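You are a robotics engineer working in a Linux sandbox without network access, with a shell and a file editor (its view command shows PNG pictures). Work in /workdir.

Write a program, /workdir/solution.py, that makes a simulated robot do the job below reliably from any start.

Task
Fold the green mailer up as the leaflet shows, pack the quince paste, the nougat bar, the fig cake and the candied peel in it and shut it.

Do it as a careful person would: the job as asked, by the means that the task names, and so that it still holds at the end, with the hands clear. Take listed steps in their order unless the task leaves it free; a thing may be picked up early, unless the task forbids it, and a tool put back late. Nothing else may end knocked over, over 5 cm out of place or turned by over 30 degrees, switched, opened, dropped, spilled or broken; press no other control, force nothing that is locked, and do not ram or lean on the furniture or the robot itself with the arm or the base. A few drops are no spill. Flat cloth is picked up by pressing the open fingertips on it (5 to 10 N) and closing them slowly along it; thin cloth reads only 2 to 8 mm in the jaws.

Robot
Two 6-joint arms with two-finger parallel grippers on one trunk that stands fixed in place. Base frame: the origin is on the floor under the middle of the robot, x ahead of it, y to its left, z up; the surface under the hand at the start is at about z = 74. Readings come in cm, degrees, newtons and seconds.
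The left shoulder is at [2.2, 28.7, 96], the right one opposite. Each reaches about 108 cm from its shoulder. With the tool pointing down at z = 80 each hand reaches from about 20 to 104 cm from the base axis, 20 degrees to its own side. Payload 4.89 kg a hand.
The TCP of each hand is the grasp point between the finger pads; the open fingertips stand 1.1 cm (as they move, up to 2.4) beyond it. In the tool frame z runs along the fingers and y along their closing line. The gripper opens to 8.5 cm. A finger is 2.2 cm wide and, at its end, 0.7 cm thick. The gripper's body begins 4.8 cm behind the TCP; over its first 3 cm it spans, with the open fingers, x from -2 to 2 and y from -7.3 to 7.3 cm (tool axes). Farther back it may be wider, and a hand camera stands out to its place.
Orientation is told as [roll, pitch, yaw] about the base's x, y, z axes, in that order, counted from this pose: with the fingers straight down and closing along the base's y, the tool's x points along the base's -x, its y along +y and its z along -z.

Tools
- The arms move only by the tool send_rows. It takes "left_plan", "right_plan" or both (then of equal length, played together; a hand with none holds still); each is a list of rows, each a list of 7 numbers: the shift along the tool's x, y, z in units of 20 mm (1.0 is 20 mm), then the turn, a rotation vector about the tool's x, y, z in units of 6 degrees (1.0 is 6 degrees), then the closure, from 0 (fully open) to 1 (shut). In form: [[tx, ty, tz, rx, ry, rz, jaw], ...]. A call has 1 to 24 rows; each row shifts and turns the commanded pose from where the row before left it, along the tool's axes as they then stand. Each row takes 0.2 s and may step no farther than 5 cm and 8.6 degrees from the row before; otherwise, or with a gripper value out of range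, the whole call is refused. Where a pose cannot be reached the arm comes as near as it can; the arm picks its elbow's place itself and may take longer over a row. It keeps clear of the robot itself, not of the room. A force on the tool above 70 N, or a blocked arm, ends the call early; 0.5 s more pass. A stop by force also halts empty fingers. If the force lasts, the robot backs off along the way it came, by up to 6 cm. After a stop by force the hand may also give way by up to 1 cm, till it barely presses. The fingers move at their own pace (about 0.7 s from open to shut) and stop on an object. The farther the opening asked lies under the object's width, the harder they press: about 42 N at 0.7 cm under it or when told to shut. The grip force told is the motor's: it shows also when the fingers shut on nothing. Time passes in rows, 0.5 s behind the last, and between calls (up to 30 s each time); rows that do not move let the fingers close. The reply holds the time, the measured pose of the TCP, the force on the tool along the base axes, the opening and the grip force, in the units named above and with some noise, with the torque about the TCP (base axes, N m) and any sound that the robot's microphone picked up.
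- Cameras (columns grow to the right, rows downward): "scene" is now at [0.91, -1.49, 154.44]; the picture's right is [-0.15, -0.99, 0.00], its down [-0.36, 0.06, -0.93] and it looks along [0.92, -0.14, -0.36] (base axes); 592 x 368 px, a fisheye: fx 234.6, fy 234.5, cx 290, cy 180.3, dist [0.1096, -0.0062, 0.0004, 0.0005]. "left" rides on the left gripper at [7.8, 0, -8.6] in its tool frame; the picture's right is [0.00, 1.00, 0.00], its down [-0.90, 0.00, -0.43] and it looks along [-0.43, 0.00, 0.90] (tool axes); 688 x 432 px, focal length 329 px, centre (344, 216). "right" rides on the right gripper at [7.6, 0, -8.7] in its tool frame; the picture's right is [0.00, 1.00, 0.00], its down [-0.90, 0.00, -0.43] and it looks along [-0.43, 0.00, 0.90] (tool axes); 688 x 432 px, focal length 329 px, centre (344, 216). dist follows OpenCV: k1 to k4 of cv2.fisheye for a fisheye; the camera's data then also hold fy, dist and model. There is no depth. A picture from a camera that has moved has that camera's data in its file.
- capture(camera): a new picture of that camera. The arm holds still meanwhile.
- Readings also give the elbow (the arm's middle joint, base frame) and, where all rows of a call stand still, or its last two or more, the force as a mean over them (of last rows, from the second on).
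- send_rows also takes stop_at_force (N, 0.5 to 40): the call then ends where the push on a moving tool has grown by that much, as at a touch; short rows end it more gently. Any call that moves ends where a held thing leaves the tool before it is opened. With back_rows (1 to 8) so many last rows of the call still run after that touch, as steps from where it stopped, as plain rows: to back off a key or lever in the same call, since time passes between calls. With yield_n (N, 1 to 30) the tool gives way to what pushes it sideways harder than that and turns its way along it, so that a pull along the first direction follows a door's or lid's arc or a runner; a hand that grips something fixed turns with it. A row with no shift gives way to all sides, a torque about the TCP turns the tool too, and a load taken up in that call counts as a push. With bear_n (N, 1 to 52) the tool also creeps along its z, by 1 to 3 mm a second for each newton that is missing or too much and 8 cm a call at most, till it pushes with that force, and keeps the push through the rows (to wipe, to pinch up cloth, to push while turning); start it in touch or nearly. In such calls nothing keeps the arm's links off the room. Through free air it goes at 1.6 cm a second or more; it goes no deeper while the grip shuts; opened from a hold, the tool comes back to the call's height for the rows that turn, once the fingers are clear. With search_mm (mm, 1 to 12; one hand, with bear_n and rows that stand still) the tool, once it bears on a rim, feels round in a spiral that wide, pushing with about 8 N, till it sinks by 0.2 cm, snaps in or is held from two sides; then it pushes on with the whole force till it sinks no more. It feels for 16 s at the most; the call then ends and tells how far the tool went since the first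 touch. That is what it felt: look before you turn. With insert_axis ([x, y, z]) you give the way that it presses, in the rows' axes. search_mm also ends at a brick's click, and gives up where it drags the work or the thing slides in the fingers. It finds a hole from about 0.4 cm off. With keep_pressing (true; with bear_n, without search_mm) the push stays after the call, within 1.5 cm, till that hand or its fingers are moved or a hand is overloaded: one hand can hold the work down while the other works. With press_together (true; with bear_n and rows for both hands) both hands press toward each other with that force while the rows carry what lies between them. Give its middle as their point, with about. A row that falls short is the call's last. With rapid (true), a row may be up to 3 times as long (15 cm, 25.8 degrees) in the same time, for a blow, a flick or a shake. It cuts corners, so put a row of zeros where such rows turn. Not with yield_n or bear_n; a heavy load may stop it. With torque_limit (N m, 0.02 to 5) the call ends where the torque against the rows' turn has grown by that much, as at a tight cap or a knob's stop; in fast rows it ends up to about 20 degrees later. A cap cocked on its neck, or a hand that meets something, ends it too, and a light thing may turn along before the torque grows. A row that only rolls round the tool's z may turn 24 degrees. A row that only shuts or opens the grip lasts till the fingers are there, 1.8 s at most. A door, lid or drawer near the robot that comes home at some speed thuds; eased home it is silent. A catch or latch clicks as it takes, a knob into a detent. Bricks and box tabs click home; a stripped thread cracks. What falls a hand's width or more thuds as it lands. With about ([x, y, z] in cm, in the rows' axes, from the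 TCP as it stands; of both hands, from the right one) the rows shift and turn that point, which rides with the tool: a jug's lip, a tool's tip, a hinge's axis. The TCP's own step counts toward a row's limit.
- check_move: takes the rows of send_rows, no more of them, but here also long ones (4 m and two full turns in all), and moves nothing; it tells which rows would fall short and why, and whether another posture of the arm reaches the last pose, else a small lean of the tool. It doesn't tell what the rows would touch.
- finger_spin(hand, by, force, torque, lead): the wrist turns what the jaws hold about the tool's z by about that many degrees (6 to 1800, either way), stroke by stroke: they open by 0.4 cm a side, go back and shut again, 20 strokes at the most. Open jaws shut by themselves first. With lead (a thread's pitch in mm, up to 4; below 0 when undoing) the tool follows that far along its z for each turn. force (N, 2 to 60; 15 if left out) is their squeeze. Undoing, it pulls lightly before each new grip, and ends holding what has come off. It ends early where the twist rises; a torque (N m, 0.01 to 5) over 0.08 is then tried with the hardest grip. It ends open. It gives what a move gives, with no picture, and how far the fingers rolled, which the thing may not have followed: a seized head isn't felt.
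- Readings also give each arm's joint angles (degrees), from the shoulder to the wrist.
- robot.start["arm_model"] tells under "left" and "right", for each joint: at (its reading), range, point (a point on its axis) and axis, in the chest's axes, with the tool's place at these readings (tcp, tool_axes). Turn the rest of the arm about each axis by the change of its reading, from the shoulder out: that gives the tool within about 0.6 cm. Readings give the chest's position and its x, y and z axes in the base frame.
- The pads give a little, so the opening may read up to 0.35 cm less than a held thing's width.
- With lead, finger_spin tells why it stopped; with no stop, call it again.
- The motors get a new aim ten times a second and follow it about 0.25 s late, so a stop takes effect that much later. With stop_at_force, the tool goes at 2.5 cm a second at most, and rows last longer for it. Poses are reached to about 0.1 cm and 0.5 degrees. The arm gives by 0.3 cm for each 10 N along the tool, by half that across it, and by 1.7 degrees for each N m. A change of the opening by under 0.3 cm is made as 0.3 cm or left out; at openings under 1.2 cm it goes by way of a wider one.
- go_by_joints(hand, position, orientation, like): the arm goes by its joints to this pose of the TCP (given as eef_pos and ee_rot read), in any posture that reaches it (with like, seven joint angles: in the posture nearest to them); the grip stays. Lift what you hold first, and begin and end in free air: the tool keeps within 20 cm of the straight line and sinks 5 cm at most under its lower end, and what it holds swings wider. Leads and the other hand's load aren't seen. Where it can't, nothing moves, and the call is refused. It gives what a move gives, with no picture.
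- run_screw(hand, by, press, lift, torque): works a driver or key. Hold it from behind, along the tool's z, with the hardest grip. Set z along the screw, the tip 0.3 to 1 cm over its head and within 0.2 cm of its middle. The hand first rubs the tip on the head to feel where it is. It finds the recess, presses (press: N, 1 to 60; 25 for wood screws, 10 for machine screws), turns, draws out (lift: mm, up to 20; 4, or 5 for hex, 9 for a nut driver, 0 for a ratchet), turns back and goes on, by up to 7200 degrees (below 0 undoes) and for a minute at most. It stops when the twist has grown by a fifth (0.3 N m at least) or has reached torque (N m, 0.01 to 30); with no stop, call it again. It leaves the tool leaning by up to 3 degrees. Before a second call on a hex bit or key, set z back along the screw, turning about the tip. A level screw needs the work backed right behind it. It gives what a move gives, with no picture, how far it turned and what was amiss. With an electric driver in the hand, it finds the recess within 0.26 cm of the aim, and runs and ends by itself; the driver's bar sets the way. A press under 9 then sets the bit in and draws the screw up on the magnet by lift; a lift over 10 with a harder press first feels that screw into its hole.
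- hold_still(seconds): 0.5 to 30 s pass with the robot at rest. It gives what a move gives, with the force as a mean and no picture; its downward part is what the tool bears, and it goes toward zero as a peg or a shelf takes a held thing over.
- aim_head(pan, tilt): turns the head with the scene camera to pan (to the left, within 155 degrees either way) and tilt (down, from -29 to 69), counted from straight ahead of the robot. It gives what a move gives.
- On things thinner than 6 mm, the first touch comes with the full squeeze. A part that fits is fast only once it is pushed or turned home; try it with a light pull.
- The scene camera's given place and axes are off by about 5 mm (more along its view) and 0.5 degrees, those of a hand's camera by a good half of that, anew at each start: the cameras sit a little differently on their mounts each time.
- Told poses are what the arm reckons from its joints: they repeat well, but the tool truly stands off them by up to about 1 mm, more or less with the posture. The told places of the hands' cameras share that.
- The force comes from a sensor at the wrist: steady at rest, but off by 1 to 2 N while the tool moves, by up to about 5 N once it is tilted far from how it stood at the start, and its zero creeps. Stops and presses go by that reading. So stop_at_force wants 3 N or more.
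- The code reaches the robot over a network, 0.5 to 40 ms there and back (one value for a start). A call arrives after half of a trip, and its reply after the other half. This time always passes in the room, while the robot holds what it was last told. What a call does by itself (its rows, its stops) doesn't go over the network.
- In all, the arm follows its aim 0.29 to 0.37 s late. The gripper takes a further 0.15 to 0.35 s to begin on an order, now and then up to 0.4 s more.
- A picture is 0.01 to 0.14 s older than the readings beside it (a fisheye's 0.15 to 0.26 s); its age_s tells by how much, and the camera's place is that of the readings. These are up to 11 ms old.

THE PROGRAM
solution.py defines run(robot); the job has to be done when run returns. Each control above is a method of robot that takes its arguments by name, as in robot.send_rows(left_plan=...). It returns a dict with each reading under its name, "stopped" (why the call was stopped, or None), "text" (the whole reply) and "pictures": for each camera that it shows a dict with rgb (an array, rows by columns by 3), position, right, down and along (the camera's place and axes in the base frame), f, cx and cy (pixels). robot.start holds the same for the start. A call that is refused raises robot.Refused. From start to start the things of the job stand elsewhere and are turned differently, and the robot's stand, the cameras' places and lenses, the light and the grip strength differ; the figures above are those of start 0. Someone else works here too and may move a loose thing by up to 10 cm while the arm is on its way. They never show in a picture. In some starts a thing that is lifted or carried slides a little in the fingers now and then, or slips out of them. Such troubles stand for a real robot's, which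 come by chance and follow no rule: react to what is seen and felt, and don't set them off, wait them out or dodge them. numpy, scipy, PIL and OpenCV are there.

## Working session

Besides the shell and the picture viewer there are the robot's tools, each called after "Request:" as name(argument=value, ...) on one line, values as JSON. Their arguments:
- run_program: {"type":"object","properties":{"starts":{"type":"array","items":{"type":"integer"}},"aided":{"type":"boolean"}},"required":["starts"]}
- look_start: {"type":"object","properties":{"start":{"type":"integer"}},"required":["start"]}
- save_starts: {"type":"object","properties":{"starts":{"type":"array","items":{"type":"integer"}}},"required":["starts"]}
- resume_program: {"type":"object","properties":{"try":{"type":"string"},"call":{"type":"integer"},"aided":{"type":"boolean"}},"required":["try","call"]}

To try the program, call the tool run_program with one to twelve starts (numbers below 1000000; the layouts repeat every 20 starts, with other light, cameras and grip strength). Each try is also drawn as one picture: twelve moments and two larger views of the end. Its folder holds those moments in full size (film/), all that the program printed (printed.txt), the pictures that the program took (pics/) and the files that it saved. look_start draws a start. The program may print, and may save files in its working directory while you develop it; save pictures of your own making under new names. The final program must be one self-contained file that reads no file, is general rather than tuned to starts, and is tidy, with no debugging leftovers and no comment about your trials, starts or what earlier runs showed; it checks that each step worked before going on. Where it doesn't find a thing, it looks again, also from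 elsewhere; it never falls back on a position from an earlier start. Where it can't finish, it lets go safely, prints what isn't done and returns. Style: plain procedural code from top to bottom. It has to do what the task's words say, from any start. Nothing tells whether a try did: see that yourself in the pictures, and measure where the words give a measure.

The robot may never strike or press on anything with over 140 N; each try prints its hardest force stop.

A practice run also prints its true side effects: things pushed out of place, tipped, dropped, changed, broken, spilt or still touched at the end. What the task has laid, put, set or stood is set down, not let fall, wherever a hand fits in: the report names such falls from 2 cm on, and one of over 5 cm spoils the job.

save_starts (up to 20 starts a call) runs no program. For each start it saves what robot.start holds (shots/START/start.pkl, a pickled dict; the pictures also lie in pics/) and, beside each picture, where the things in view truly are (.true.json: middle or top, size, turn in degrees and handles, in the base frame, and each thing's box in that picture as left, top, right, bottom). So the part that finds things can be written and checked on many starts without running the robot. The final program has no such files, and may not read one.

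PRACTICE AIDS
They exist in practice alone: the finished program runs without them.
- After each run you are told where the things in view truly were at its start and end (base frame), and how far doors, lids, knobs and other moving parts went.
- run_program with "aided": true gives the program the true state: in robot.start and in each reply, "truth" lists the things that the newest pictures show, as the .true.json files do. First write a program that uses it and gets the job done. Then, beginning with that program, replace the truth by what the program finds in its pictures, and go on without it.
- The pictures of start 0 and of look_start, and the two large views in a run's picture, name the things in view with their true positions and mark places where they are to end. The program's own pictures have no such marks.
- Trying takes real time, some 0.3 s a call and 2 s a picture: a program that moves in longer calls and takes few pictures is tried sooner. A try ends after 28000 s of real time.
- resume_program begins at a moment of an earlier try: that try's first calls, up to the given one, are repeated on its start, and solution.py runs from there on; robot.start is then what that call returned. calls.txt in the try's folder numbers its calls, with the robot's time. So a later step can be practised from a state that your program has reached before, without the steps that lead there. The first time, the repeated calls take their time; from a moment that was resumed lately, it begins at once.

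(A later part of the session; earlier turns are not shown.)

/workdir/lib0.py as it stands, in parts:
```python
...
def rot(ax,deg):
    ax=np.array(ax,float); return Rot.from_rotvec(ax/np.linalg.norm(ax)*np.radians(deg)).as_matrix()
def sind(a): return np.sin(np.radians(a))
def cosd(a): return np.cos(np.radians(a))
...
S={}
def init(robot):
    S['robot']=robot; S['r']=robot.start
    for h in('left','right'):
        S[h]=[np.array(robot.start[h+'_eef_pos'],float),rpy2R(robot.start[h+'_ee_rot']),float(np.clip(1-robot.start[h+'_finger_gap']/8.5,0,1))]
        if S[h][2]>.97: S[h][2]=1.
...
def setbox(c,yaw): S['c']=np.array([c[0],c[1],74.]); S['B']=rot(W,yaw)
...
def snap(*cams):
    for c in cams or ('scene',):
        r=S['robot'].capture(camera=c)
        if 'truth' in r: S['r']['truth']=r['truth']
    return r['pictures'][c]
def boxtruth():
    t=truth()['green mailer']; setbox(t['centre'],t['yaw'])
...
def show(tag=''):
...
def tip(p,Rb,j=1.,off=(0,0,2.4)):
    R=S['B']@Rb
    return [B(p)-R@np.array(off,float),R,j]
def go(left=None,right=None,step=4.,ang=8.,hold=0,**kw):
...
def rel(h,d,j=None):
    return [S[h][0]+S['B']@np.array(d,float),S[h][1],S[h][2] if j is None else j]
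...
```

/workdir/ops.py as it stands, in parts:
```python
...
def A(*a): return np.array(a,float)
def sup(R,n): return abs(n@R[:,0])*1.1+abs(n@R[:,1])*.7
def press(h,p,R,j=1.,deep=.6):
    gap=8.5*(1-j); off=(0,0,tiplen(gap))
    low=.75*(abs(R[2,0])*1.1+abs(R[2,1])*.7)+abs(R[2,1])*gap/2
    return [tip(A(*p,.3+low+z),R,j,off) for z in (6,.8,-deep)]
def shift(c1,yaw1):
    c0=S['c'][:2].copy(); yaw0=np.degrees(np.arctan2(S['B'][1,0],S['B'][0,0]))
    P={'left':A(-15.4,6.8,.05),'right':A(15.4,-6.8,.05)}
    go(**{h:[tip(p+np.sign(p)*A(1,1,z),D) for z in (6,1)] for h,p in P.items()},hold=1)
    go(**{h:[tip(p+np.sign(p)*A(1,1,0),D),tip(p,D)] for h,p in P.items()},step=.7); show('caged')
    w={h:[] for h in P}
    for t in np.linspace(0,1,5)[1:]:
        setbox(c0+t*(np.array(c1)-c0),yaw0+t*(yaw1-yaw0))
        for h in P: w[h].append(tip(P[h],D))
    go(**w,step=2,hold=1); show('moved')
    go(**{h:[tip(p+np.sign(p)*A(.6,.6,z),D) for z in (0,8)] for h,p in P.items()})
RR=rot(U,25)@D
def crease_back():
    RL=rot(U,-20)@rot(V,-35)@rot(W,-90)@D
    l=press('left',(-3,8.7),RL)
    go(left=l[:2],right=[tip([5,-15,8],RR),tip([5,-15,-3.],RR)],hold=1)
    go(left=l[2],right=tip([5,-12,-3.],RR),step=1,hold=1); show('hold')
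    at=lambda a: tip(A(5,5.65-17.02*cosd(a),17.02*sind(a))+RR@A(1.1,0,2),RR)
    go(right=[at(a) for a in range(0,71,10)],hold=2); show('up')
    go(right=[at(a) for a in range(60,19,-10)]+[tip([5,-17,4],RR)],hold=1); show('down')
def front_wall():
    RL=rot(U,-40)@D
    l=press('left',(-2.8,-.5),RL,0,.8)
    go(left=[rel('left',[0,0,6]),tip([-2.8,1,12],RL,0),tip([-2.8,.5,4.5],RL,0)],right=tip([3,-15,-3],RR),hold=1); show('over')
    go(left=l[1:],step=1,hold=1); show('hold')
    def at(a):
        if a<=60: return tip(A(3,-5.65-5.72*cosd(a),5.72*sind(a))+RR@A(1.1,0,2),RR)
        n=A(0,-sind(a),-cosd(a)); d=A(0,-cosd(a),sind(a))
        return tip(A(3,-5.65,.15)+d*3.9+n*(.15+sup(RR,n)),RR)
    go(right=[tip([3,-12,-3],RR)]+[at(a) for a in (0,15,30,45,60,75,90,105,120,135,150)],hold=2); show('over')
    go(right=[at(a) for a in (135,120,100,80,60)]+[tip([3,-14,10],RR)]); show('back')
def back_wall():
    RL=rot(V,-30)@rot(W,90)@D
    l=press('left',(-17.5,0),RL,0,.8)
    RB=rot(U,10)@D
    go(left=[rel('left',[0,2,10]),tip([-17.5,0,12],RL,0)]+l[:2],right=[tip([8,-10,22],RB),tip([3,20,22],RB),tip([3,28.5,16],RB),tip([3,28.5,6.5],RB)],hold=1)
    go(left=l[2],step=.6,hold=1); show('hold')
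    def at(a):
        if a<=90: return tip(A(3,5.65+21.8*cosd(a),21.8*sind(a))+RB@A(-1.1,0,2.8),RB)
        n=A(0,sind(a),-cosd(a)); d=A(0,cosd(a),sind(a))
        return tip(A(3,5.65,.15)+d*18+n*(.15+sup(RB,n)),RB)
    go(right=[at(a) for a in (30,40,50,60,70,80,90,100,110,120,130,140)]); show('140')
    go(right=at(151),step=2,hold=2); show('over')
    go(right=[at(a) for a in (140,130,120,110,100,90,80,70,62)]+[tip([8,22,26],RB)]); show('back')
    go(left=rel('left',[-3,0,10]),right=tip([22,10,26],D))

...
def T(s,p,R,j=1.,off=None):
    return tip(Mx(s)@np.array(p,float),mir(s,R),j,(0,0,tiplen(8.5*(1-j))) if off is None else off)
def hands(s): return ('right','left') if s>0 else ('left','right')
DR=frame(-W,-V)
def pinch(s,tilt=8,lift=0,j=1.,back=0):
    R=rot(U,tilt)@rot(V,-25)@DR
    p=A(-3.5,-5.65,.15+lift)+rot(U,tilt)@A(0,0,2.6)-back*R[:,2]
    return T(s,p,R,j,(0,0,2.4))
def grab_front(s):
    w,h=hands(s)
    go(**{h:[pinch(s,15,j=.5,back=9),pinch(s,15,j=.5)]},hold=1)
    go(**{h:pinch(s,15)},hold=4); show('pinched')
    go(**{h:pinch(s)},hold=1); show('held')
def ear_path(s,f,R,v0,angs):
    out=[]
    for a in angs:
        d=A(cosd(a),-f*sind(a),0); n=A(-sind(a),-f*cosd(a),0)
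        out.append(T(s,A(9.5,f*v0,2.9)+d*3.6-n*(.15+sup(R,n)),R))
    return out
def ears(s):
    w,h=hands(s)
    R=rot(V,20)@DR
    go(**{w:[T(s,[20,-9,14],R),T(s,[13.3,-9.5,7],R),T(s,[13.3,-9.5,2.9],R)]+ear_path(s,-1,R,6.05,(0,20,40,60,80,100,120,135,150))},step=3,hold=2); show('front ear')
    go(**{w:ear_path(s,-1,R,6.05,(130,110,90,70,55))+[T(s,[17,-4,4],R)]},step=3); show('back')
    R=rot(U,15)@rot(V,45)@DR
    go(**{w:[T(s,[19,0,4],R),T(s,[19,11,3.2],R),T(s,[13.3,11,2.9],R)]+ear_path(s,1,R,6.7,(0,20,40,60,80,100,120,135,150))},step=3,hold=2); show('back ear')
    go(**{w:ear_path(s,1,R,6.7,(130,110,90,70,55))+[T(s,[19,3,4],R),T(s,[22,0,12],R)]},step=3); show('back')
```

```bash
cd /workdir; cat log.txt; CX=58 CY=-10 python mont.py c=2 s=.8 -4
```

```text
[4] caged |l -15.41 6.81 0.13 F -0.1 0.2 0.2 |r 15.42 -6.80 0.04 F 0.9 -0.2 0.2 |M 66.0 -10.1 74.2 -91 0 |
[7] moved |l -15.43 6.79 0.10 F -0.3 0.1 0.4 |r 15.49 -6.67 0.29 F 1.6 3.4 6.8 |M 57.8 -8.5 74.2 -85 0 |
[8] at edge |l -15.93 7.95 8.06 F -0.0 -0.3 -0.1 |r 14.60 -9.67 8.02 F 0.3 0.4 -0.3 |M 57.6 -8.6 74.2 -85 0 |
[14] hold |l -3.03 8.74 0.79 F -3.8 -4.1 10.4 |r 5.04 -12.03 -2.97 F 1.0 -0.3 -0.5 |
[16] up |l -3.00 8.90 0.83 F -2.2 0.1 10.2 |r 4.98 -0.35 13.69 F 0.7 -1.6 -1.3 |M 61.4 -8.4 79.5 -84 69 | BW=68 FW=5 lid=1
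[18] down |l -3.00 8.87 0.81 F -2.7 -0.5 9.9 |r 4.97 -16.99 3.99 F 1.4 0.5 -0.3 |M 58.4 -8.7 76.8 -84 28 | BW=28 FW=1
[23] over |l -2.79 1.40 5.60 F -3.3 -1.9 3.4 g8.53 |r 3.05 -15.06 -3.03 F 1.5 0.4 0.2 |
[25] hold |l -2.79 -0.45 0.85 F -5.9 -6.0 23.4 g8.55 |r 3.04 -15.08 -3.01 F 1.6 0.2 0.2 |M 57.6 -8.7 74.1 -84 0 | BW=26 lid=0
[29] over |l -2.75 -0.23 0.83 F -3.5 0.8 20.3 g8.55 |r 2.95 -2.55 2.62 F 0.7 -7.3 6.8 |M 58.1 -8.8 74.1 -83 0 | FW=142 LFE=-14 RFE=-14
[31] back |l -2.75 -0.23 0.83 F -4.3 0.7 20.9 g8.55 |r 3.00 -14.00 9.97 F 0.9 0.9 -0.4 | FW=72 LFE=-0 RFE=-0
[38] hold |l -17.49 0.10 0.71 F -0.6 -2.0 18.4 g8.55 |r 3.00 28.46 6.53 F 0.9 0.5 0.7 |M 58.1 -8.8 74.2 -83 0 |
[41] 140 |l -17.52 0.08 0.70 F -1.6 -2.2 17.6 g8.55 |r 2.96 -7.55 12.52 F 0.8 1.1 0.1 |M 57.8 -8.8 74.2 -84 0 | lid=9 TF=2
[42] over |l -17.52 0.08 0.70 F -1.3 -2.8 17.8 g8.55 |r 2.95 -9.73 9.65 F 1.2 1.7 1.0 | LBE=-3 lid=18
[45] back |l -17.51 0.09 0.70 F -1.7 -2.5 18.0 g8.55 |r 7.98 21.91 26.02 F 0.9 -0.1 -0.9 | BW=69 LBE=-1 TF=2
[47] end |l -20.39 0.02 10.00 F -0.7 -1.2 -0.8 g8.53 |r 21.94 10.60 26.03 F -0.0 0.8 0.4 |M 57.8 -8.7 74.1 -84 0 | lid=5
[52] pinched |l -3.46 -6.31 2.67 F 1.0 0.1 -0.6 g0.29 |r 21.91 10.64 26.03 F 0.3 0.4 0.5 |M 57.8 -8.7 74.2 -84 0 | BW=68 FW=74
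[53] held |l -3.46 -5.97 2.72 F -0.0 -1.0 -0.8 g0.29 |r 21.91 10.63 26.03 F 0.7 0.2 0.3 | BW=67 FW=82
[60] front ear |l -3.50 -5.96 2.74 F -0.8 -1.1 -0.9 g0.29 |r 6.96 -3.10 2.97 F 1.3 1.3 -0.2 | BW=65 RBE=-1 RFE=150
[62] back |l -3.49 -5.95 2.74 F 0.3 -0.3 -0.6 g0.29 |r 16.99 -4.03 4.02 F 0.3 0.1 -0.2 | RFE=78
[67] back ear |l -3.53 -5.94 2.74 F -0.4 -0.2 -0.4 g0.29 |r 6.87 4.02 2.90 F 2.1 -0.0 1.3 |M 57.8 -8.6 74.2 -84 0 | BW=66 RBE=141
[70] back |l -3.50 -5.96 2.75 F 0.2 -0.3 -0.6 g0.29 |r 22.00 -0.12 11.99 F 0.3 0.4 -0.9 |M 57.8 -8.7 74.2 -84 0 | BW=65
[70] end |l -3.50 -5.96 2.75 F 0.2 -0.3 -0.6 g0.29 |r 22.00 -0.12 11.99 F 0.3 0.4 -0.9 |
/workdir/runs/017_start2 ['006_scene', '012_scene', '019_scene', '028_scene', '033_left', '041_left', '042_scene']
```

View /workdir/pics/a.png

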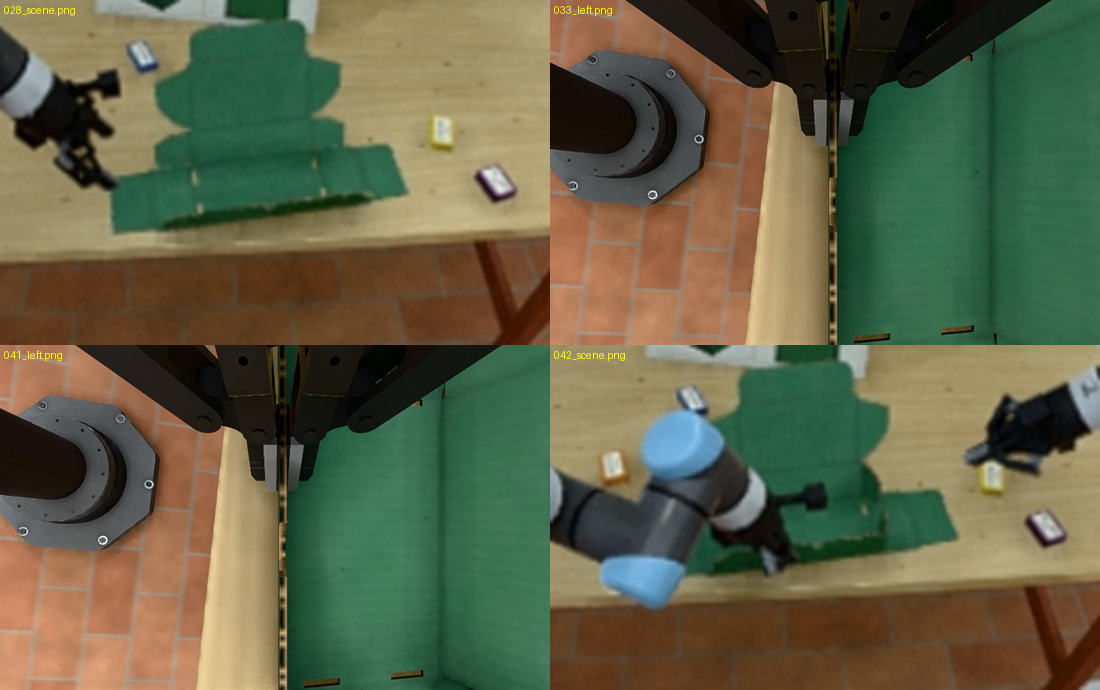

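```bash
cd /workdir; tail -4 runs/017_start2/calls.txt; cat >> ops.py <<'E'
def side_up(s):
    w,h=hands(s)
    R=rot(V,45)@DR
    go(**{h:pinch(s,18,7),w:T(s,[27,-2.5,3],R)},step=2,hold=1); show('lifted')
    go(**{w:T(s,[19.7,-2.5,1.1],R)},step=2)
    go(**{h:pinch(s,8)},step=1.5,hold=1); show('propped')
    def at(a,r=10):
        d=A(cosd(a),0,sind(a)); n=A(-sind(a),0,cosd(a))
        return T(s,A(9.83,-2.5+2.5*min(1,a/80),.15)+d*r-n*(.15+sup(R,n)),R)
    go(**{w:[at(a) for a in (20,30,45,60,75,90)]},step=2,hold=1); show('side up')
def roll_pose(s,phi,al,g=None,r=3.3):
    Bp=A(9.83-.67*sind(phi/2),0,5.96+.67*cosd(phi/2))
    P=Bp+r*A(-sind(phi),0,cosd(phi))+.15*A(cosd(phi),0,sind(phi))
    R=rot(V,al)@D; c=A(cosd(al),0,-sind(al))
    if phi<45: P=P+c*.7*(1-phi/45)
    if g is None: g=(9.98-P[0])/cosd(al)
    return T(s,P+c*g/2,R,float(1-g/8.5))
def roll(s):
    w,h=hands(s)
    R=rot(V,45)@D
    go(**{w:[T(s,[16,0,7],rot(V,45)@DR),T(s,[21,0,5],rot(V,45)@DR),T(s,[22,0,4.5],R,1-5.5/8.5)]},hold=1); show('turned'); snap(h)
    def at(a):
        return T(s,A(9.83,0,.15)+A(cosd(a),0,sind(a))*9.8+A(sind(a),0,-cosd(a))*.2+A(.707,0,-.707)*3.3,R,1-5.5/8.5)
    go(**{w:[at(a) for a in (45,60,75)]+[roll_pose(s,p,45,5.5) for p in (0,20)]},step=2,hold=1); show('20')
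    go(**{w:[roll_pose(s,p,45,5.5) for p in (40,60,75,90)]},step=1.5,hold=1); show('90'); snap(h)
    for p,al in ((112,34),(135,22),(155,12),(170,5)):
        go(**{w:roll_pose(s,p,al)},step=1,ang=5,hold=2); show(f'{p}')
    snap(h,w)
    q=roll_pose(s,180,0); q[2]=1.
    go(**{w:q},hold=4); show('shut')
    q=list(q); q[2]=.6
    go(**{w:q},hold=3); show('open')
    go(**{w:rel(w,[0,0,10])},hold=1); show('away')
E
cat > solution.py <<'E'
exec(open('/workdir/lib0.py').read()); exec(open('/workdir/ops.py').read())
def run(robot):
    init(robot); setbox((57.8,-8.7),-84); S['left']=pinch(1); snap()
    side_up(1); roll(1); snap('right','scene'); show('end')
E
```

```text
30 67.4 s send_rows
31 70.5 s send_rows
32 70.6 s capture
33 70.6 s capture
```

Request:
resume_program(try="017_start2", call=31, aided=true)

```text
start 2: the program crashed; ended at 99 s after 18 calls; force stops 0; side effects: gift box front is still touched; gift box right inner is still touched; picture: runs/018_start2/film.png
truly, at the start (base frame, cm): green mailer middle [66.0, -10.1, 74.1], turned -91.0 degrees; quince paste middle [71.8, 21.7, 74.9], turned 14.0 degrees; green mailer inside top [66.4, -10.1, 74.3], turned -91.0 degrees; nougat bar middle [87.4, 9.5, 74.8], turned -157.0 degrees; fig cake middle [55.8, -45.0, 74.9], turned -163.0 degrees; candied peel middle [66.6, -39.1, 74.8], turned -16.0 degrees; green mailer left inner wall middle [66.3, 9.1, 74.1], turned to 0.0 degrees (shut 90.0, open 0.0); green mailer left wall top middle [66.3, 5.9, 74.1], turned to 0.0 degrees (shut 90.0, open 0.0); green mailer left outer wall middle [66.2, 2.7, 74.1], turned to -0.0 degrees (shut 90.0, open 0.0); green mailer left front ear middle [57.8, 2.0, 74.1], turned to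 -0.0 degrees (shut 90.0, open 0.0); green mailer left back ear middle [74.6, 1.8, 74.1], turned to 0.0 degrees (shut 90.0, open 0.0); green mailer front wall middle [57.5, -9.9, 74.1], turned to 0.0 degrees (shut 90.0, open 0.0); green mailer left lid wing middle [83.2, 0.5, 74.1], turned to 0.0 degrees (shut 90.0, open 0.0); green mailer back wall middle [74.6, -10.2, 74.1], turned to -0.0 degrees (shut 90.0, open 0.0); green mailer right inner wall middle [65.8, -29.2, 74.1], turned to 0.0 degrees (shut 90.0, open 0.0); green mailer right wall top middle [65.8, -26.0, 74.1], turned to 0.0 degrees (shut 90.0, open 0.0)
truly, at the end (base frame, cm): green mailer middle [57.9, -8.6, 74.2], turned -83.0 degrees; quince paste middle [71.8, 21.7, 74.9], turned 14.0 degrees; green mailer inside top [58.3, -8.5, 74.3], turned -83.0 degrees; nougat bar middle [87.4, 9.5, 74.8], turned -157.0 degrees; fig cake middle [55.8, -45.0, 74.9], turned -163.0 degrees; candied peel middle [66.6, -39.1, 74.8], turned -16.0 degrees; green mailer right wall top middle [59.0, -18.4, 80.3], turned to 28.8 degrees (shut 90.0, open 0.0); green mailer right inner wall middle [58.7, -15.8, 79.1], turned to 93.1 degrees (shut 90.0, open 0.0); green mailer right outer wall middle [59.0, -18.5, 77.1], turned to 87.8 degrees (shut 90.0, open 0.0); green mailer front wall middle [51.9, -9.3, 77.0], turned to 81.9 degrees (shut 90.0, open 0.0); green mailer right front ear middle [55.5, -18.5, 77.2], turned to 89.1 degrees (shut 90.0, open 0.0); green mailer right back ear middle [63.7, -17.6, 77.7], turned to 88.4 degrees (shut 90.0, open 0.0); green mailer left front ear middle [50.5, 2.6, 76.9], turned to -0.5 degrees (shut 90.0, open 0.0); green mailer right lid wing middle [69.5, -18.2, 84.5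], turned to 0.0 degrees (shut 90.0, open 0.0); green mailer left outer wall middle [56.4, 4.1, 74.2], turned to 0.3 degrees (shut 90.0, open 0.0); green mailer back wall middle [64.8, -7.8, 76.8], turned to 62.9 degrees (shut 90.0, open 0.0)
truly, parts that move: green mailer left inner wall turns from 90 (shut) to 0 (open) degrees: 0 at the start, -0.1 to 0.6 on the way, 0.3 at the end; green mailer left wall top turns from 90 (shut) to 0 (open) degrees: 0 at the start, -0.5 to 0 on the way, -0.4 at the end; green mailer left outer wall turns from 90 (shut) to 0 (open) degrees: -0 at the start, -0.1 to 0.4 on the way, 0.3 at the end; green mailer left front ear turns from 90 (shut) to 0 (open) degrees: -0 at the start, -13.9 to -0 on the way, -0.5 at the end; green mailer left back ear turns from 90 (shut) to 0 (open) degrees: 0 at the start, -3.3 to 0.1 on the way, -1 at the end; green mailer front wall turns from 90 (shut) to 0 (open) degrees: 0 at the start, -0.2 to 141.7 on the way, 81.9 at the end; green mailer left lid wing turns from 90 (shut) to 0 (open) degrees: 0 at the start, 0 to 0.1 on the way, 0.1 at the end; green mailer back wall turns from 90 (shut) to 0 (open) degrees: -0 at the start, -0 to 69.4 on the way, 62.9 at the end
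Traceback (most recent call last):
  File "solution.py", line 4, in run
    side_up(1); roll(1); snap('right','scene'); show('end')
                ~~~~^^^
  File "<string>", line 114, in roll
  File "<string>", line 96, in go
RuntimeError: short
```

```bash
cd /workdir; cat log.txt; CX=58 CY=-10 python mont.py c=2 s=.8 -6
```

```text
[73] lifted |l -3.55 -6.43 9.71 F 1.2 -0.2 -1.9 g0.29 |r 26.99 -2.44 3.00 F -0.1 0.3 0.2 |M 57.1 -8.7 78.4 -84 29 | BW=63 FW=43 RFE=78
[76] propped |l -3.50 -5.93 2.77 F -0.5 -0.6 0.2 g0.32 |r 19.71 -2.45 1.08 F 1.4 0.5 -0.6 |M 57.8 -8.7 74.2 -84 0 | BW=62 FW=82 RBE=73 RIW=6 ROW=13 RWT=7
[79] side up |l -3.54 -5.92 2.77 F -0.8 -0.2 0.1 g0.32 |r 10.80 0.06 10.17 F 1.1 0.1 -0.5 |M 57.9 -8.6 74.2 -83 0 | RBE=86 RFE=88 RIW=5 ROW=84 RWT=6
[83] turned |l -3.52 -5.92 2.76 F 0.5 0.0 -0.2 g0.29 |r 22.06 0.01 4.49 F 0.1 0.1 0.1 g5.57 |M 57.9 -8.6 74.2 -84 0 | RBE=73 RFE=78 RIW=1 ROW=39 RWT=1
[86] 20 |l -3.56 -5.91 2.77 F -1.4 -0.1 -0.2 g0.29 |r 10.99 0.06 7.57 F 2.5 0.2 0.5 g5.51 |M 57.9 -8.6 74.2 -83 0 | RBE=91 RFE=90 RIW=7 ROW=90 RWT=9
[88] 90 |l -3.55 -5.92 2.73 F -1.7 0.1 -2.1 g0.32 |r 8.09 0.04 4.82 F 2.5 0.0 5.1 g5.6 | RBE=103 RFE=106 RIW=20 ROW=92 RWT=58
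[89] 112 |l -3.54 -5.91 2.71 F -1.1 0.7 -3.6 g0.32 |r 8.12 0.03 4.33 F 2.4 -1.8 10.0 g4.76 | RBE=101 RFE=113 RIW=59 ROW=93 RWT=43
[92] 135 |l -3.53 -5.91 2.71 F -1.3 2.1 -4.9 g0.32 |r 8.28 0.07 4.48 F -1.0 -6.5 26.4 g3.77 | BW=62 RBE=98 RFE=116 RIW=88 RWT=26
[93] 155 |l -3.51 -5.94 2.71 F 1.9 1.5 -4.7 g0.29 |r 8.28 0.06 4.71 F -11.5 -9.9 41.3 g2.93 | RBE=95 RFE=109 RIW=104 ROW=92 RWT=16
[95] 170 |l -3.50 -5.91 2.73 F 2.2 2.2 -4.2 g0.29 |r 8.61 0.07 4.62 F -11.0 -8.5 44.3 g2.61 | RBE=90 RFE=90 RIW=110 ROW=90 RWT=20
[96] shut |l -3.46 -5.90 2.73 F 3.8 2.2 -4.9 g0.32 |r 8.66 0.11 4.67 F -16.0 -10.3 45.1 g2.61 | RIW=108 RWT=23
  !! right hand out of reach, approached as far as the arm can: row 1 (row 1: the arm can't take that pose from this posture; short by 0.0 cm and 4.0 degrees)
[99] short |l -3.53 -5.90 2.74 F -0.2 0.3 -1.5 g0.32 |r 8.58 0.12 4.94 F 0.8 0.4 2.3 g3.45 | RBE=88 RIW=93 ROW=88 RWT=29
/workdir/runs/018_start2 ['043_scene', '051_left', '054_left', '061_left', '062_right']
```

View /workdir/pics/a.png

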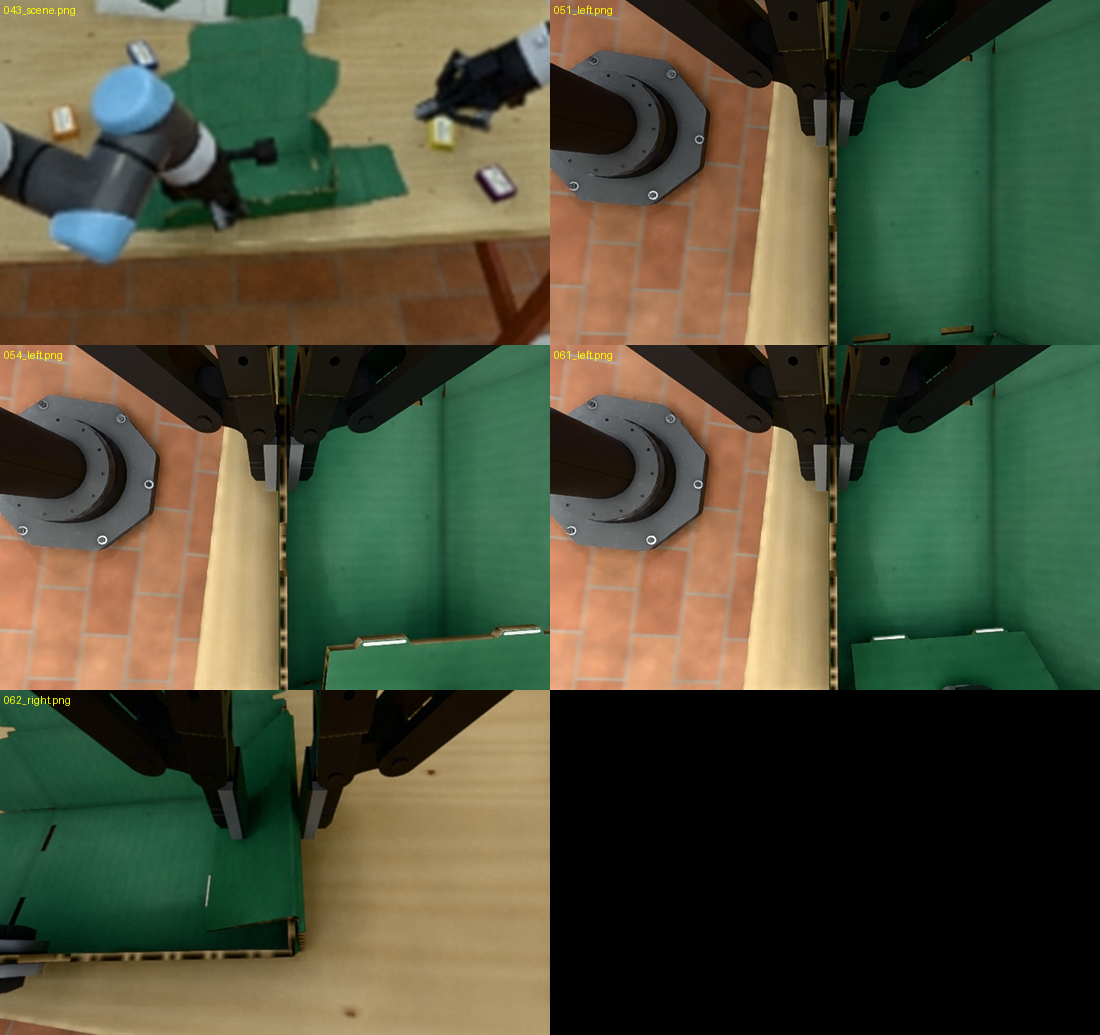

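```bash
cd /workdir; python - <<'E'
s=open('ops.py').read()
s=s.replace("P={'left':A(-15.4,6.8,.05),'right':A(15.4,-6.8,.05)}","P={'left':A(-15.6,7.0,-.08),'right':A(15.6,-7.0,-.08)}")
s=s.replace("135,150)],hold=2); show('over')\n    go(right=[at(a) for a in (135,120,100,80,60)]","135,148)],hold=2); show('over')\n    go(right=[at(a) for a in (135,120,100,80,60)]")
i=s.index('def back_wall'); j=s.index('def Mx')
s=s[:i]+'''def back_wall(top=154):
    RL=rot(V,-30)@rot(W,90)@D
    l=press('left',(-17.5,0),RL,0,.9)
    RB=rot(U,10)@D
    go(left=[rel('left',[0,2,10]),tip([-17.5,0,12],RL,0)]+l[:2],right=[tip([8,-10,22],RB),tip([1,20,22],RB),tip([1,28.5,16],RB),tip([1,28.5,6.5],RB)],hold=1)
    go(left=l[2],step=.6,hold=1); show('hold')
    def at(a,r=18):
        if a<=90: return tip(A(1,5.65+21.8*cosd(a),21.8*sind(a))+RB@A(-1.1,0,2.8),RB)
        R=rot(U,np.interp(a,(90,130),(10,-10)))@D
        n=A(0,sind(a),-cosd(a)); d=A(0,cosd(a),sind(a))
        return tip(A(1,5.65,.15)+d*r+n*(.15+sup(R,n)),R)
    go(right=[at(a) for a in (30,40,50,60,70,80,90,100,110,120,130)]+[at(134,12),at(136,6.8)]); show('136')
    go(right=[at(145,6.8),at(top,6.8)],step=.7,hold=2); show('over'); snap('right')
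    go(right=[at(136,6.8),at(132,12)]+[at(a) for a in (125,110,100,90,80,72)]+[tip([8,18,26],RB)]); show('back')
    go(left=rel('left',[-3,0,10]),right=tip([22,10,26],D))
'''+s[j:]
s=s.replace("def pinch(s,tilt=8","def pinch(s,tilt=2").replace("pinch(s,8)","pinch(s)")
s=s.replace("R,6.05,","R,5.75,").replace("R,6.7,","R,6.2,").replace("[13.3,-9.5,7]","[13,-10,7]").replace("[13.3,-9.5,2.9]","[13,-10,2.9]")
s=s.replace("ear_path(s,1,R,6.2,(0,","ear_path(s,1,R,6.2,(-25,0,").replace("[13.3,11,2.9]","[13,11,2.9]")
s=s.replace("""def side_up(s):
    w,h=hands(s)
    R=rot(V,45)@DR
    go(**{h:pinch(s,18,7)""","""def side_up(s):
    w,h=hands(s)
    R=rot(V,45)@D
    go(**{h:pinch(s,28,7)""")
s=s.replace("show('side up')\n","show('side up')\n    go(**{w:[at(a) for a in (70,50,32)]+[T(s,[23,0,5],R)]},step=3)\n")
s=s.replace("[T(s,[16,0,7],rot(V,45)@DR),T(s,[21,0,5],rot(V,45)@DR),T(s,[22,0,4.5],R,1-5.5/8.5)]","T(s,[22,0,4.5],R,1-5.5/8.5)")
open('ops.py','w').write(s)
E
cat > solution.py <<'E'
exec(open('/workdir/lib0.py').read()); exec(open('/workdir/ops.py').read())
def run(robot):
    init(robot); boxtruth()
    shift((48.5+8.2,-8),-90); snap(); boxtruth(); show('at edge')
    crease_back(); snap()
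    front_wall(); snap(); boxtruth()
    back_wall(); snap(); boxtruth(); show('end')
    grab_front(1); ears(1); snap(); show('end')
    side_up(1); roll(1); snap('right','scene'); show('end')
E
```

```text
(no output)
```

Request:
run_program(starts=[2], aided=true)

```text
start 2: the program crashed; ended at 2 s after 1 calls; force stops 1, the hardest at 70 N; side effects: gift box left inner is still touched; picture: runs/019_start2/film.png
truly, at the start (base frame, cm): green mailer middle [66.0, -10.1, 74.1], turned -91.0 degrees; quince paste middle [71.8, 21.7, 74.9], turned 14.0 degrees; green mailer inside top [66.4, -10.1, 74.3], turned -91.0 degrees; nougat bar middle [87.4, 9.5, 74.8], turned -157.0 degrees; fig cake middle [55.8, -45.0, 74.9], turned -163.0 degrees; candied peel middle [66.6, -39.1, 74.8], turned -16.0 degrees; green mailer left inner wall middle [66.3, 9.1, 74.1], turned to 0.0 degrees (shut 90.0, open 0.0); green mailer left wall top middle [66.3, 5.9, 74.1], turned to 0.0 degrees (shut 90.0, open 0.0); green mailer left outer wall middle [66.2, 2.7, 74.1], turned to -0.0 degrees (shut 90.0, open 0.0); green mailer left front ear middle [57.8, 2.0, 74.1], turned to -0.0 degrees (shut 90.0, open 0.0); green mailer left back ear middle [74.6, 1.8, 74.1], turned to 0.0 degrees (shut 90.0, open 0.0); green mailer front wall middle [57.5, -9.9, 74.1], turned to 0.0 degrees (shut 90.0, open 0.0); green mailer left lid wing middle [83.2, 0.5, 74.1], turned to 0.0 degrees (shut 90.0, open 0.0); green mailer back wall middle [74.6, -10.2, 74.1], turned to -0.0 degrees (shut 90.0, open 0.0); green mailer right inner wall middle [65.8, -29.2, 74.1], turned to 0.0 degrees (shut 90.0, open 0.0); green mailer right wall top middle [65.8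, -26.0, 74.1], turned to 0.0 degrees (shut 90.0, open 0.0)
truly, at the end (base frame, cm): green mailer middle [66.1, -10.0, 74.2], turned -91.0 degrees; quince paste middle [71.8, 21.7, 74.9], turned 14.0 degrees; green mailer inside top [66.5, -10.0, 74.3], turned -91.0 degrees; nougat bar middle [87.4, 9.5, 74.8], turned -157.0 degrees; fig cake middle [55.8, -45.0, 74.9], turned -163.0 degrees; candied peel middle [66.6, -39.1, 74.8], turned -16.0 degrees; green mailer left back ear middle [74.7, 1.8, 74.2], turned to 0.0 degrees (shut 90.0, open 0.0); green mailer left wall top middle [66.4, 6.0, 74.2], turned to -0.4 degrees (shut 90.0, open 0.0); green mailer left inner wall middle [66.4, 9.2, 74.1], turned to 0.5 degrees (shut 90.0, open 0.0); green mailer left outer wall middle [66.3, 2.8, 74.2], turned to 0.0 degrees (shut 90.0, open 0.0); green mailer right front ear middle [57.5, -21.8, 74.2], turned to 0.0 degrees (shut 90.0, open 0.0); green mailer right inner wall middle [65.7, -29.2, 74.2], turned to -0.0 degrees (shut 90.0, open 0.0); green mailer right wall top middle [65.8, -26.0, 74.2], turned to 0.0 degrees (shut 90.0, open 0.0); green mailer right outer wall middle [65.9, -22.7, 74.2], turned to 0.1 degrees (shut 90.0, open 0.0); green mailer left lid wing middle [83.3, 0.5, 74.2], turned to -0.0 degrees (shut 90.0, open 0.0); green mailer left front ear middle [57.9, 2.1, 74.2], turned to -0.0 degrees (shut 90.0, open 0.0)
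truly, parts that move: green mailer left inner wall turns from 90 (shut) to 0 (open) degrees: 0 at the start, 0 to 0.5 on the way, 0.5 at the end; green mailer left wall top turns from 90 (shut) to 0 (open) degrees: 0 at the start, -0.5 to 0 on the way, -0.4 at the end; green mailer left outer wall turns from 90 (shut) to 0 (open) degrees: -0 at the start, -0 to -0 on the way, 0 at the end; green mailer left front ear turns from 90 (shut) to 0 (open) degrees: -0 at the start, -0 to -0 on the way, -0 at the end; green mailer left back ear turns from 90 (shut) to 0 (open) degrees: 0 at the start, 0 to 0 on the way, 0 at the end; green mailer front wall turns from 90 (shut) to 0 (open) degrees: 0 at the start, 0 to 0 on the way, 0 at the end; green mailer left lid wing turns from 90 (shut) to 0 (open) degrees: 0 at the start, 0 to 0 on the way, -0 at the end; green mailer back wall turns from 90 (shut) to 0 (open) degrees: -0 at the start, -0 to -0 on the way, -0 at the end
Traceback (most recent call last):
  File "solution.py", line 4, in run
    shift((48.5+8.2,-8),-90); snap(); boxtruth(); show('at edge')
    ~~~~~^^^^^^^^^^^^^^^^^^^
  File "<string>", line 11, in shift
  File "<string>", line 87, in go
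RuntimeError: stopped
```

```bash
cd /workdir; cat log.txt; CX=58 CY=-10 python mont.py c=3 s=.6 -9
```

```text
  !! stopped in row 10 (left hand): the force on the tool passed its limit at 70 N (the readings are from after the stop); the commanded pose is now the measured one
/workdir/runs/019_start2 []Traceback (most recent call last):
    fh = fp.fileno()
         ^^^^^^^^^
AttributeError: '_idat' object has no attribute 'fileno'

During handling of the above exception, another exception occurred:

Traceback (most recent call last):
  File "/workdir/mont.py", line 25, in <module>
    M.save('/workdir/pics/a.png')
    ~~~~~~^^^^^^^^^^^^^^^^^^^^^^^
ValueError: cannot write empty image
```

View /workdir/pics/a.png

```bash
cd /workdir; sed -i 's/p+np.sign(p)\*A(1,1,z)/p+np.sign(p)*A(1,1,0)+z*W/; s/p+np.sign(p)\*A(.6,.6,z)/p+np.sign(p)*A(.6,.6,0)+z*W/' ops.py; grep -n "np.sign" ops.py
```

```text
11:    go(**{h:[tip(p+np.sign(p)*A(1,1,0)+z*W,D) for z in (6,1)] for h,p in P.items()},hold=1)
12:    go(**{h:[tip(p+np.sign(p)*A(1,1,0),D),tip(p,D)] for h,p in P.items()},step=.7); show('caged')
18:    go(**{h:[tip(p+np.sign(p)*A(.6,.6,0)+z*W,D) for z in (0,8)] for h,p in P.items()})
```

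Request:
run_program(starts=[2], aided=true)

```text
start 2: the program ran to its end; ended at 103 s after 53 calls; force stops 0; side effects: gift box front is still touched; picture: runs/020_start2/film.png
truly, at the start (base frame, cm): green mailer middle [66.0, -10.1, 74.1], turned -91.0 degrees; quince paste middle [71.8, 21.7, 74.9], turned 14.0 degrees; green mailer inside top [66.4, -10.1, 74.3], turned -91.0 degrees; nougat bar middle [87.4, 9.5, 74.8], turned -157.0 degrees; fig cake middle [55.8, -45.0, 74.9], turned -163.0 degrees; candied peel middle [66.6, -39.1, 74.8], turned -16.0 degrees; green mailer left inner wall middle [66.3, 9.1, 74.1], turned to 0.0 degrees (shut 90.0, open 0.0); green mailer left wall top middle [66.3, 5.9, 74.1], turned to 0.0 degrees (shut 90.0, open 0.0); green mailer left outer wall middle [66.2, 2.7, 74.1], turned to -0.0 degrees (shut 90.0, open 0.0); green mailer left front ear middle [57.8, 2.0, 74.1], turned to -0.0 degrees (shut 90.0, open 0.0); green mailer left back ear middle [74.6, 1.8, 74.1], turned to 0.0 degrees (shut 90.0, open 0.0); green mailer front wall middle [57.5, -9.9, 74.1], turned to 0.0 degrees (shut 90.0, open 0.0); green mailer left lid wing middle [83.2, 0.5, 74.1], turned to 0.0 degrees (shut 90.0, open 0.0); green mailer back wall middle [74.6, -10.2, 74.1], turned to -0.0 degrees (shut 90.0, open 0.0); green mailer right inner wall middle [65.8, -29.2, 74.1], turned to 0.0 degrees (shut 90.0, open 0.0); green mailer right wall top middle [65.8, -26.0, 74.1], turned to 0.0 degrees (shut 90.0, open 0.0)
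truly, at the end (base frame, cm): green mailer middle [57.4, -8.0, 74.2], turned -87.0 degrees; quince paste middle [71.8, 21.7, 74.9], turned 14.0 degrees; green mailer inside top [57.8, -8.0, 74.3], turned -87.0 degrees; fig cake middle [55.8, -45.0, 74.9], turned -163.0 degrees; candied peel middle [66.6, -39.1, 74.8], turned -16.0 degrees; green mailer front wall middle [51.7, -8.3, 77.1], turned to 87.6 degrees (shut 90.0, open 0.0); green mailer left front ear middle [51.0, 3.6, 77.0], turned to -0.6 degrees (shut 90.0, open 0.0); green mailer right inner wall middle [58.1, -19.6, 81.1], turned to 61.0 degrees (shut 90.0, open 0.0); green mailer right wall top middle [58.2, -21.7, 78.9], turned to 28.1 degrees (shut 90.0, open 0.0); green mailer right lid wing middle [68.0, -18.3, 84.6], turned to 0.8 degrees (shut 90.0, open 0.0); green mailer left outer wall middle [56.8, 4.7, 74.3], turned to 0.7 degrees (shut 90.0, open 0.0); green mailer right front ear middle [54.7, -17.9, 77.1], turned to 84.5 degrees (shut 90.0, open 0.0); green mailer right back ear middle [62.8, -18.3, 77.6], turned to 66.3 degrees (shut 90.0, open 0.0); green mailer right outer wall middle [58.1, -19.7, 76.4], turned to 49.4 degrees (shut 90.0, open 0.0); green mailer back wall middle [64.4, -7.7, 76.8], turned to 63.5 degrees (shut 90.0, open 0.0); green mailer left wall top middle [56.6, 7.9, 74.3], turned to -0.5 degrees (shut 90.0, open 0.0)
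truly, parts that move: green mailer left inner wall turns from 90 (shut) to 0 (open) degrees: 0 at the start, 0 to 0.7 on the way, 0.5 at the end; green mailer left wall top turns from 90 (shut) to 0 (open) degrees: 0 at the start, -0.6 to 0 on the way, -0.5 at the end; green mailer left outer wall turns from 90 (shut) to 0 (open) degrees: -0 at the start, -0.1 to 1 on the way, 0.7 at the end; green mailer left front ear turns from 90 (shut) to 0 (open) degrees: -0 at the start, -12 to -0 on the way, -0.6 at the end; green mailer left back ear turns from 90 (shut) to 0 (open) degrees: 0 at the start, -11.5 to 0.6 on the way, -0.7 at the end; green mailer front wall turns from 90 (shut) to 0 (open) degrees: 0 at the start, 0 to 140.8 on the way, 87.6 at the end; green mailer left lid wing turns from 90 (shut) to 0 (open) degrees: 0 at the start, 0 to 0.2 on the way, 0.1 at the end; green mailer back wall turns from 90 (shut) to 0 (open) degrees: -0 at the start, -0 to 142.9 on the way, 63.5 at the end
```

```bash
cd /workdir; cat log.txt; CX=58 CY=-10 python mont.py c=3 s=.6 -9
```

```text
[4] caged |l -15.57 7.01 -0.07 F -0.1 0.2 0.2 |r 15.66 -7.00 -0.00 F 1.9 -1.6 3.1 |M 66.0 -10.1 74.1 -91 0 |
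[7] moved |l -15.63 7.01 -0.05 F -0.8 0.2 0.2 |r 15.66 -6.99 0.02 F 2.3 2.0 3.2 |M 57.4 -8.0 74.2 -88 0 |
[8] at edge |l -15.97 7.48 7.91 F -0.0 -0.3 -0.1 |r 15.93 -8.87 7.89 F 0.3 0.4 -0.3 |
[14] hold |l -2.98 8.75 0.80 F -3.6 -5.0 10.3 |r 5.01 -12.04 -3.05 F 0.9 -0.0 0.0 |
[16] up |l -2.94 8.93 0.85 F -2.0 0.2 11.1 |r 5.09 -0.40 13.64 F 1.0 -1.5 -0.7 |M 61.1 -7.9 79.5 -87 68 | BW=67 FW=5 lid=2
[19] down |l -2.95 8.89 0.81 F -3.0 0.0 10.1 |r 5.05 -17.00 3.95 F 1.3 0.8 0.0 |M 58.2 -8.1 76.8 -87 28 | BW=27 FW=1
[23] over |l -2.83 1.42 5.53 F -3.0 -1.5 3.5 g8.53 |r 3.06 -15.04 -3.04 F 0.8 -0.1 -0.2 |M 58.1 -8.1 76.8 -87 28 | lid=1
[25] hold |l -2.75 -0.44 0.85 F -5.5 -6.9 24.3 g8.55 |r 3.06 -15.07 -3.02 F 0.6 0.5 0.0 |M 57.4 -8.1 74.1 -87 0 | BW=26
[29] over |l -2.70 -0.22 0.82 F -2.8 -1.3 22.3 g8.55 |r 2.96 -2.78 2.67 F -1.6 -8.7 5.5 |M 57.7 -8.1 74.1 -86 0 | FW=141 LFE=-12 RFE=-12
[31] back |l -2.70 -0.22 0.82 F -3.5 -1.1 22.4 g8.55 |r 3.06 -14.06 9.93 F 1.0 0.9 -0.8 | FW=72 LFE=-1 RFE=-1
[38] hold |l -17.49 0.09 0.70 F -0.5 -4.6 21.0 g8.55 |r 1.14 28.41 6.52 F 0.5 0.3 0.5 |M 57.7 -8.2 74.2 -86 0 |
[42] 136 |l -17.50 0.09 0.70 F -1.0 -4.2 20.6 g8.55 |r 1.08 1.25 5.47 F 0.2 0.4 3.0 |M 57.5 -8.2 74.1 -87 0 | BW=134 LIW=1 lid=4
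[44] over |l -17.50 0.09 0.70 F -1.0 -4.1 20.3 g8.55 |r 1.04 0.02 4.01 F -0.8 6.3 10.8 |M 57.4 -8.2 74.1 -87 0 | BW=143 FW=70 LBE=-11 lid=23
[47] back |l -17.50 0.10 0.69 F -1.5 -3.9 20.0 g8.55 |r 8.08 17.95 25.97 F 0.3 0.6 0.3 |M 57.4 -8.2 74.2 -87 0 | BW=73 LBE=-1 lid=9 TF=1
[49] end |l -20.45 0.02 9.82 F 0.0 -1.1 -0.7 g8.53 |r 21.92 10.65 25.97 F 0.6 0.3 0.2 |M 57.4 -8.1 74.1 -87 0 |
[53] pinched |l -3.47 -6.24 2.71 F 0.7 -0.2 -1.0 g0.29 |r 21.91 10.70 26.01 F 0.4 0.3 -0.1 |M 57.4 -8.0 74.2 -87 0 | BW=72 FW=74
[55] held |l -3.50 -5.67 2.77 F -0.9 -1.0 -0.1 g0.29 |r 21.91 10.70 26.02 F 0.5 0.1 0.0 | BW=70 FW=88
[62] front ear |l -3.55 -5.66 2.76 F -0.9 -1.1 -0.5 g0.29 |r 7.10 -2.86 2.91 F 1.3 1.3 0.0 | BW=68 RBE=-1 RFE=151
[64] back |l -3.54 -5.65 2.77 F -0.1 -0.8 -0.7 g0.29 |r 17.07 -3.99 4.00 F 0.4 -0.0 -0.5 |M 57.5 -8.0 74.2 -87 0 | RFE=78
[69] back ear |l -3.69 -5.56 2.84 F -6.1 -0.9 0.4 g0.43 |r 7.06 3.60 2.96 F 6.4 1.2 -1.0 |M 57.7 -7.4 74.3 -82 1 | BW=85 FW=89 LOW=1 RBE=126 RLW=5
[72] back |l -3.53 -5.66 2.76 F -0.7 -0.8 0.0 g0.29 |r 22.08 -0.06 11.98 F 0.3 0.6 -0.5 |M 57.4 -8.0 74.2 -87 0 | BW=73 FW=88 lid=8
[72] end |l -3.53 -5.66 2.76 F -0.7 -0.8 0.0 g0.29 |r 22.08 -0.06 11.98 F 0.3 0.6 -0.5 |
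[76] lifted |l -3.53 -6.76 9.44 F 1.3 0.3 -2.2 g0.29 |r 27.03 -2.57 2.97 F 0.2 0.4 0.5 |M 57.1 -8.1 79.4 -87 19 | BW=67 FW=43
[80] propped |l -3.46 -5.66 2.82 F -0.4 -0.4 0.6 g0.29 |r 19.74 -2.54 1.07 F 0.4 0.2 -0.4 |M 57.5 -8.0 74.2 -87 0 | BW=66 FW=88 RBE=65 RIW=11 ROW=12 RWT=8
[82] side up |l -3.50 -5.64 2.83 F -1.8 0.1 0.8 g0.32 |r 10.55 -0.07 10.07 F 1.4 0.4 0.4 |M 57.5 -7.9 74.2 -86 0 | BW=64 RBE=85 RFE=88 RIW=10 RLW=1 ROW=81 RWT=7
[86] turned |l -3.49 -5.66 2.82 F -0.8 -0.4 0.6 g0.29 |r 22.04 -0.10 4.48 F 0.7 0.5 0.8 g5.57 |M 57.4 -8.0 74.2 -87 0 | RBE=65 RFE=82 RIW=6 ROW=37 RWT=2
[89] 20 |l -3.52 -5.66 2.82 F -2.0 -0.7 0.4 g0.29 |r 11.00 -0.05 7.48 F 2.0 0.6 -0.3 g5.51 | BW=63 RBE=91 RIW=10 ROW=90 RWT=8
[91] 90 |l -3.51 -5.66 2.80 F -3.4 -0.6 -0.7 g0.29 |r 8.12 -0.03 4.74 F 3.0 -0.2 4.6 g5.6 |M 57.5 -7.9 74.2 -87 0 | RBE=100 RIW=25 RWT=58
[93] 112 |l -3.48 -5.66 2.80 F -1.8 -0.2 -0.6 g0.29 |r 8.11 -0.00 4.06 F 1.0 0.0 4.2 g4.67 |M 57.5 -8.0 74.2 -87 0 | RBE=96 RIW=68 RWT=43
[94] 135 |l -3.48 -5.67 2.78 F -1.6 0.3 -1.8 g0.29 |r 8.25 0.06 3.85 F -0.6 -0.3 14.0 g3.65 | RBE=92 RIW=96 ROW=90 RWT=30
[96] 155 |l -3.43 -5.68 2.77 F 1.4 0.6 -2.8 g0.32 |r 8.37 0.08 4.01 F -9.6 -4.4 25.8 g3.19 | RBE=89 RIW=104 RWT=26
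[97] 170 |l -3.39 -5.65 2.76 F 3.7 2.0 -3.6 g0.29 |r 8.47 0.10 4.13 F -15.7 -4.5 32.9 g3.07 |M 57.5 -8.1 74.2 -87 0 | RIW=107 RWT=24
[99] shut |l -3.30 -5.61 2.73 F 7.0 2.5 -4.2 g0.29 |r 8.59 0.10 4.23 F -19.3 -4.7 35.9 g3.04 |M 57.5 -8.2 74.2 -87 0 | RFE=90
[102] open |l -3.29 -5.60 2.71 F 6.5 2.2 -2.9 g0.29 |r 8.95 0.12 4.26 F -10.1 -3.0 35.4 g3.83 |M 57.5 -8.2 74.1 -87 0 | RIW=105 ROW=89 RWT=25
[103] away |l -3.49 -5.68 2.83 F -0.8 -1.1 -0.3 g0.29 |r 9.53 -0.06 12.75 F 0.6 0.1 -0.5 g3.45 |M 57.4 -8.0 74.2 -87 0 | RBE=66 RFE=84 RIW=61 ROW=49 RWT=28
[103] end |l -3.49 -5.68 2.83 F -0.8 -1.1 -0.3 g0.29 |r 9.53 -0.06 12.75 F 0.6 0.1 -0.5 g3.45 |
/workdir/runs/020_start2 ['006_scene', '012_scene', '019_scene', '026_right', '030_scene', '042_scene', '051_left', '055_left', '061_left', '062_right', '067_right', '068_scene']
```

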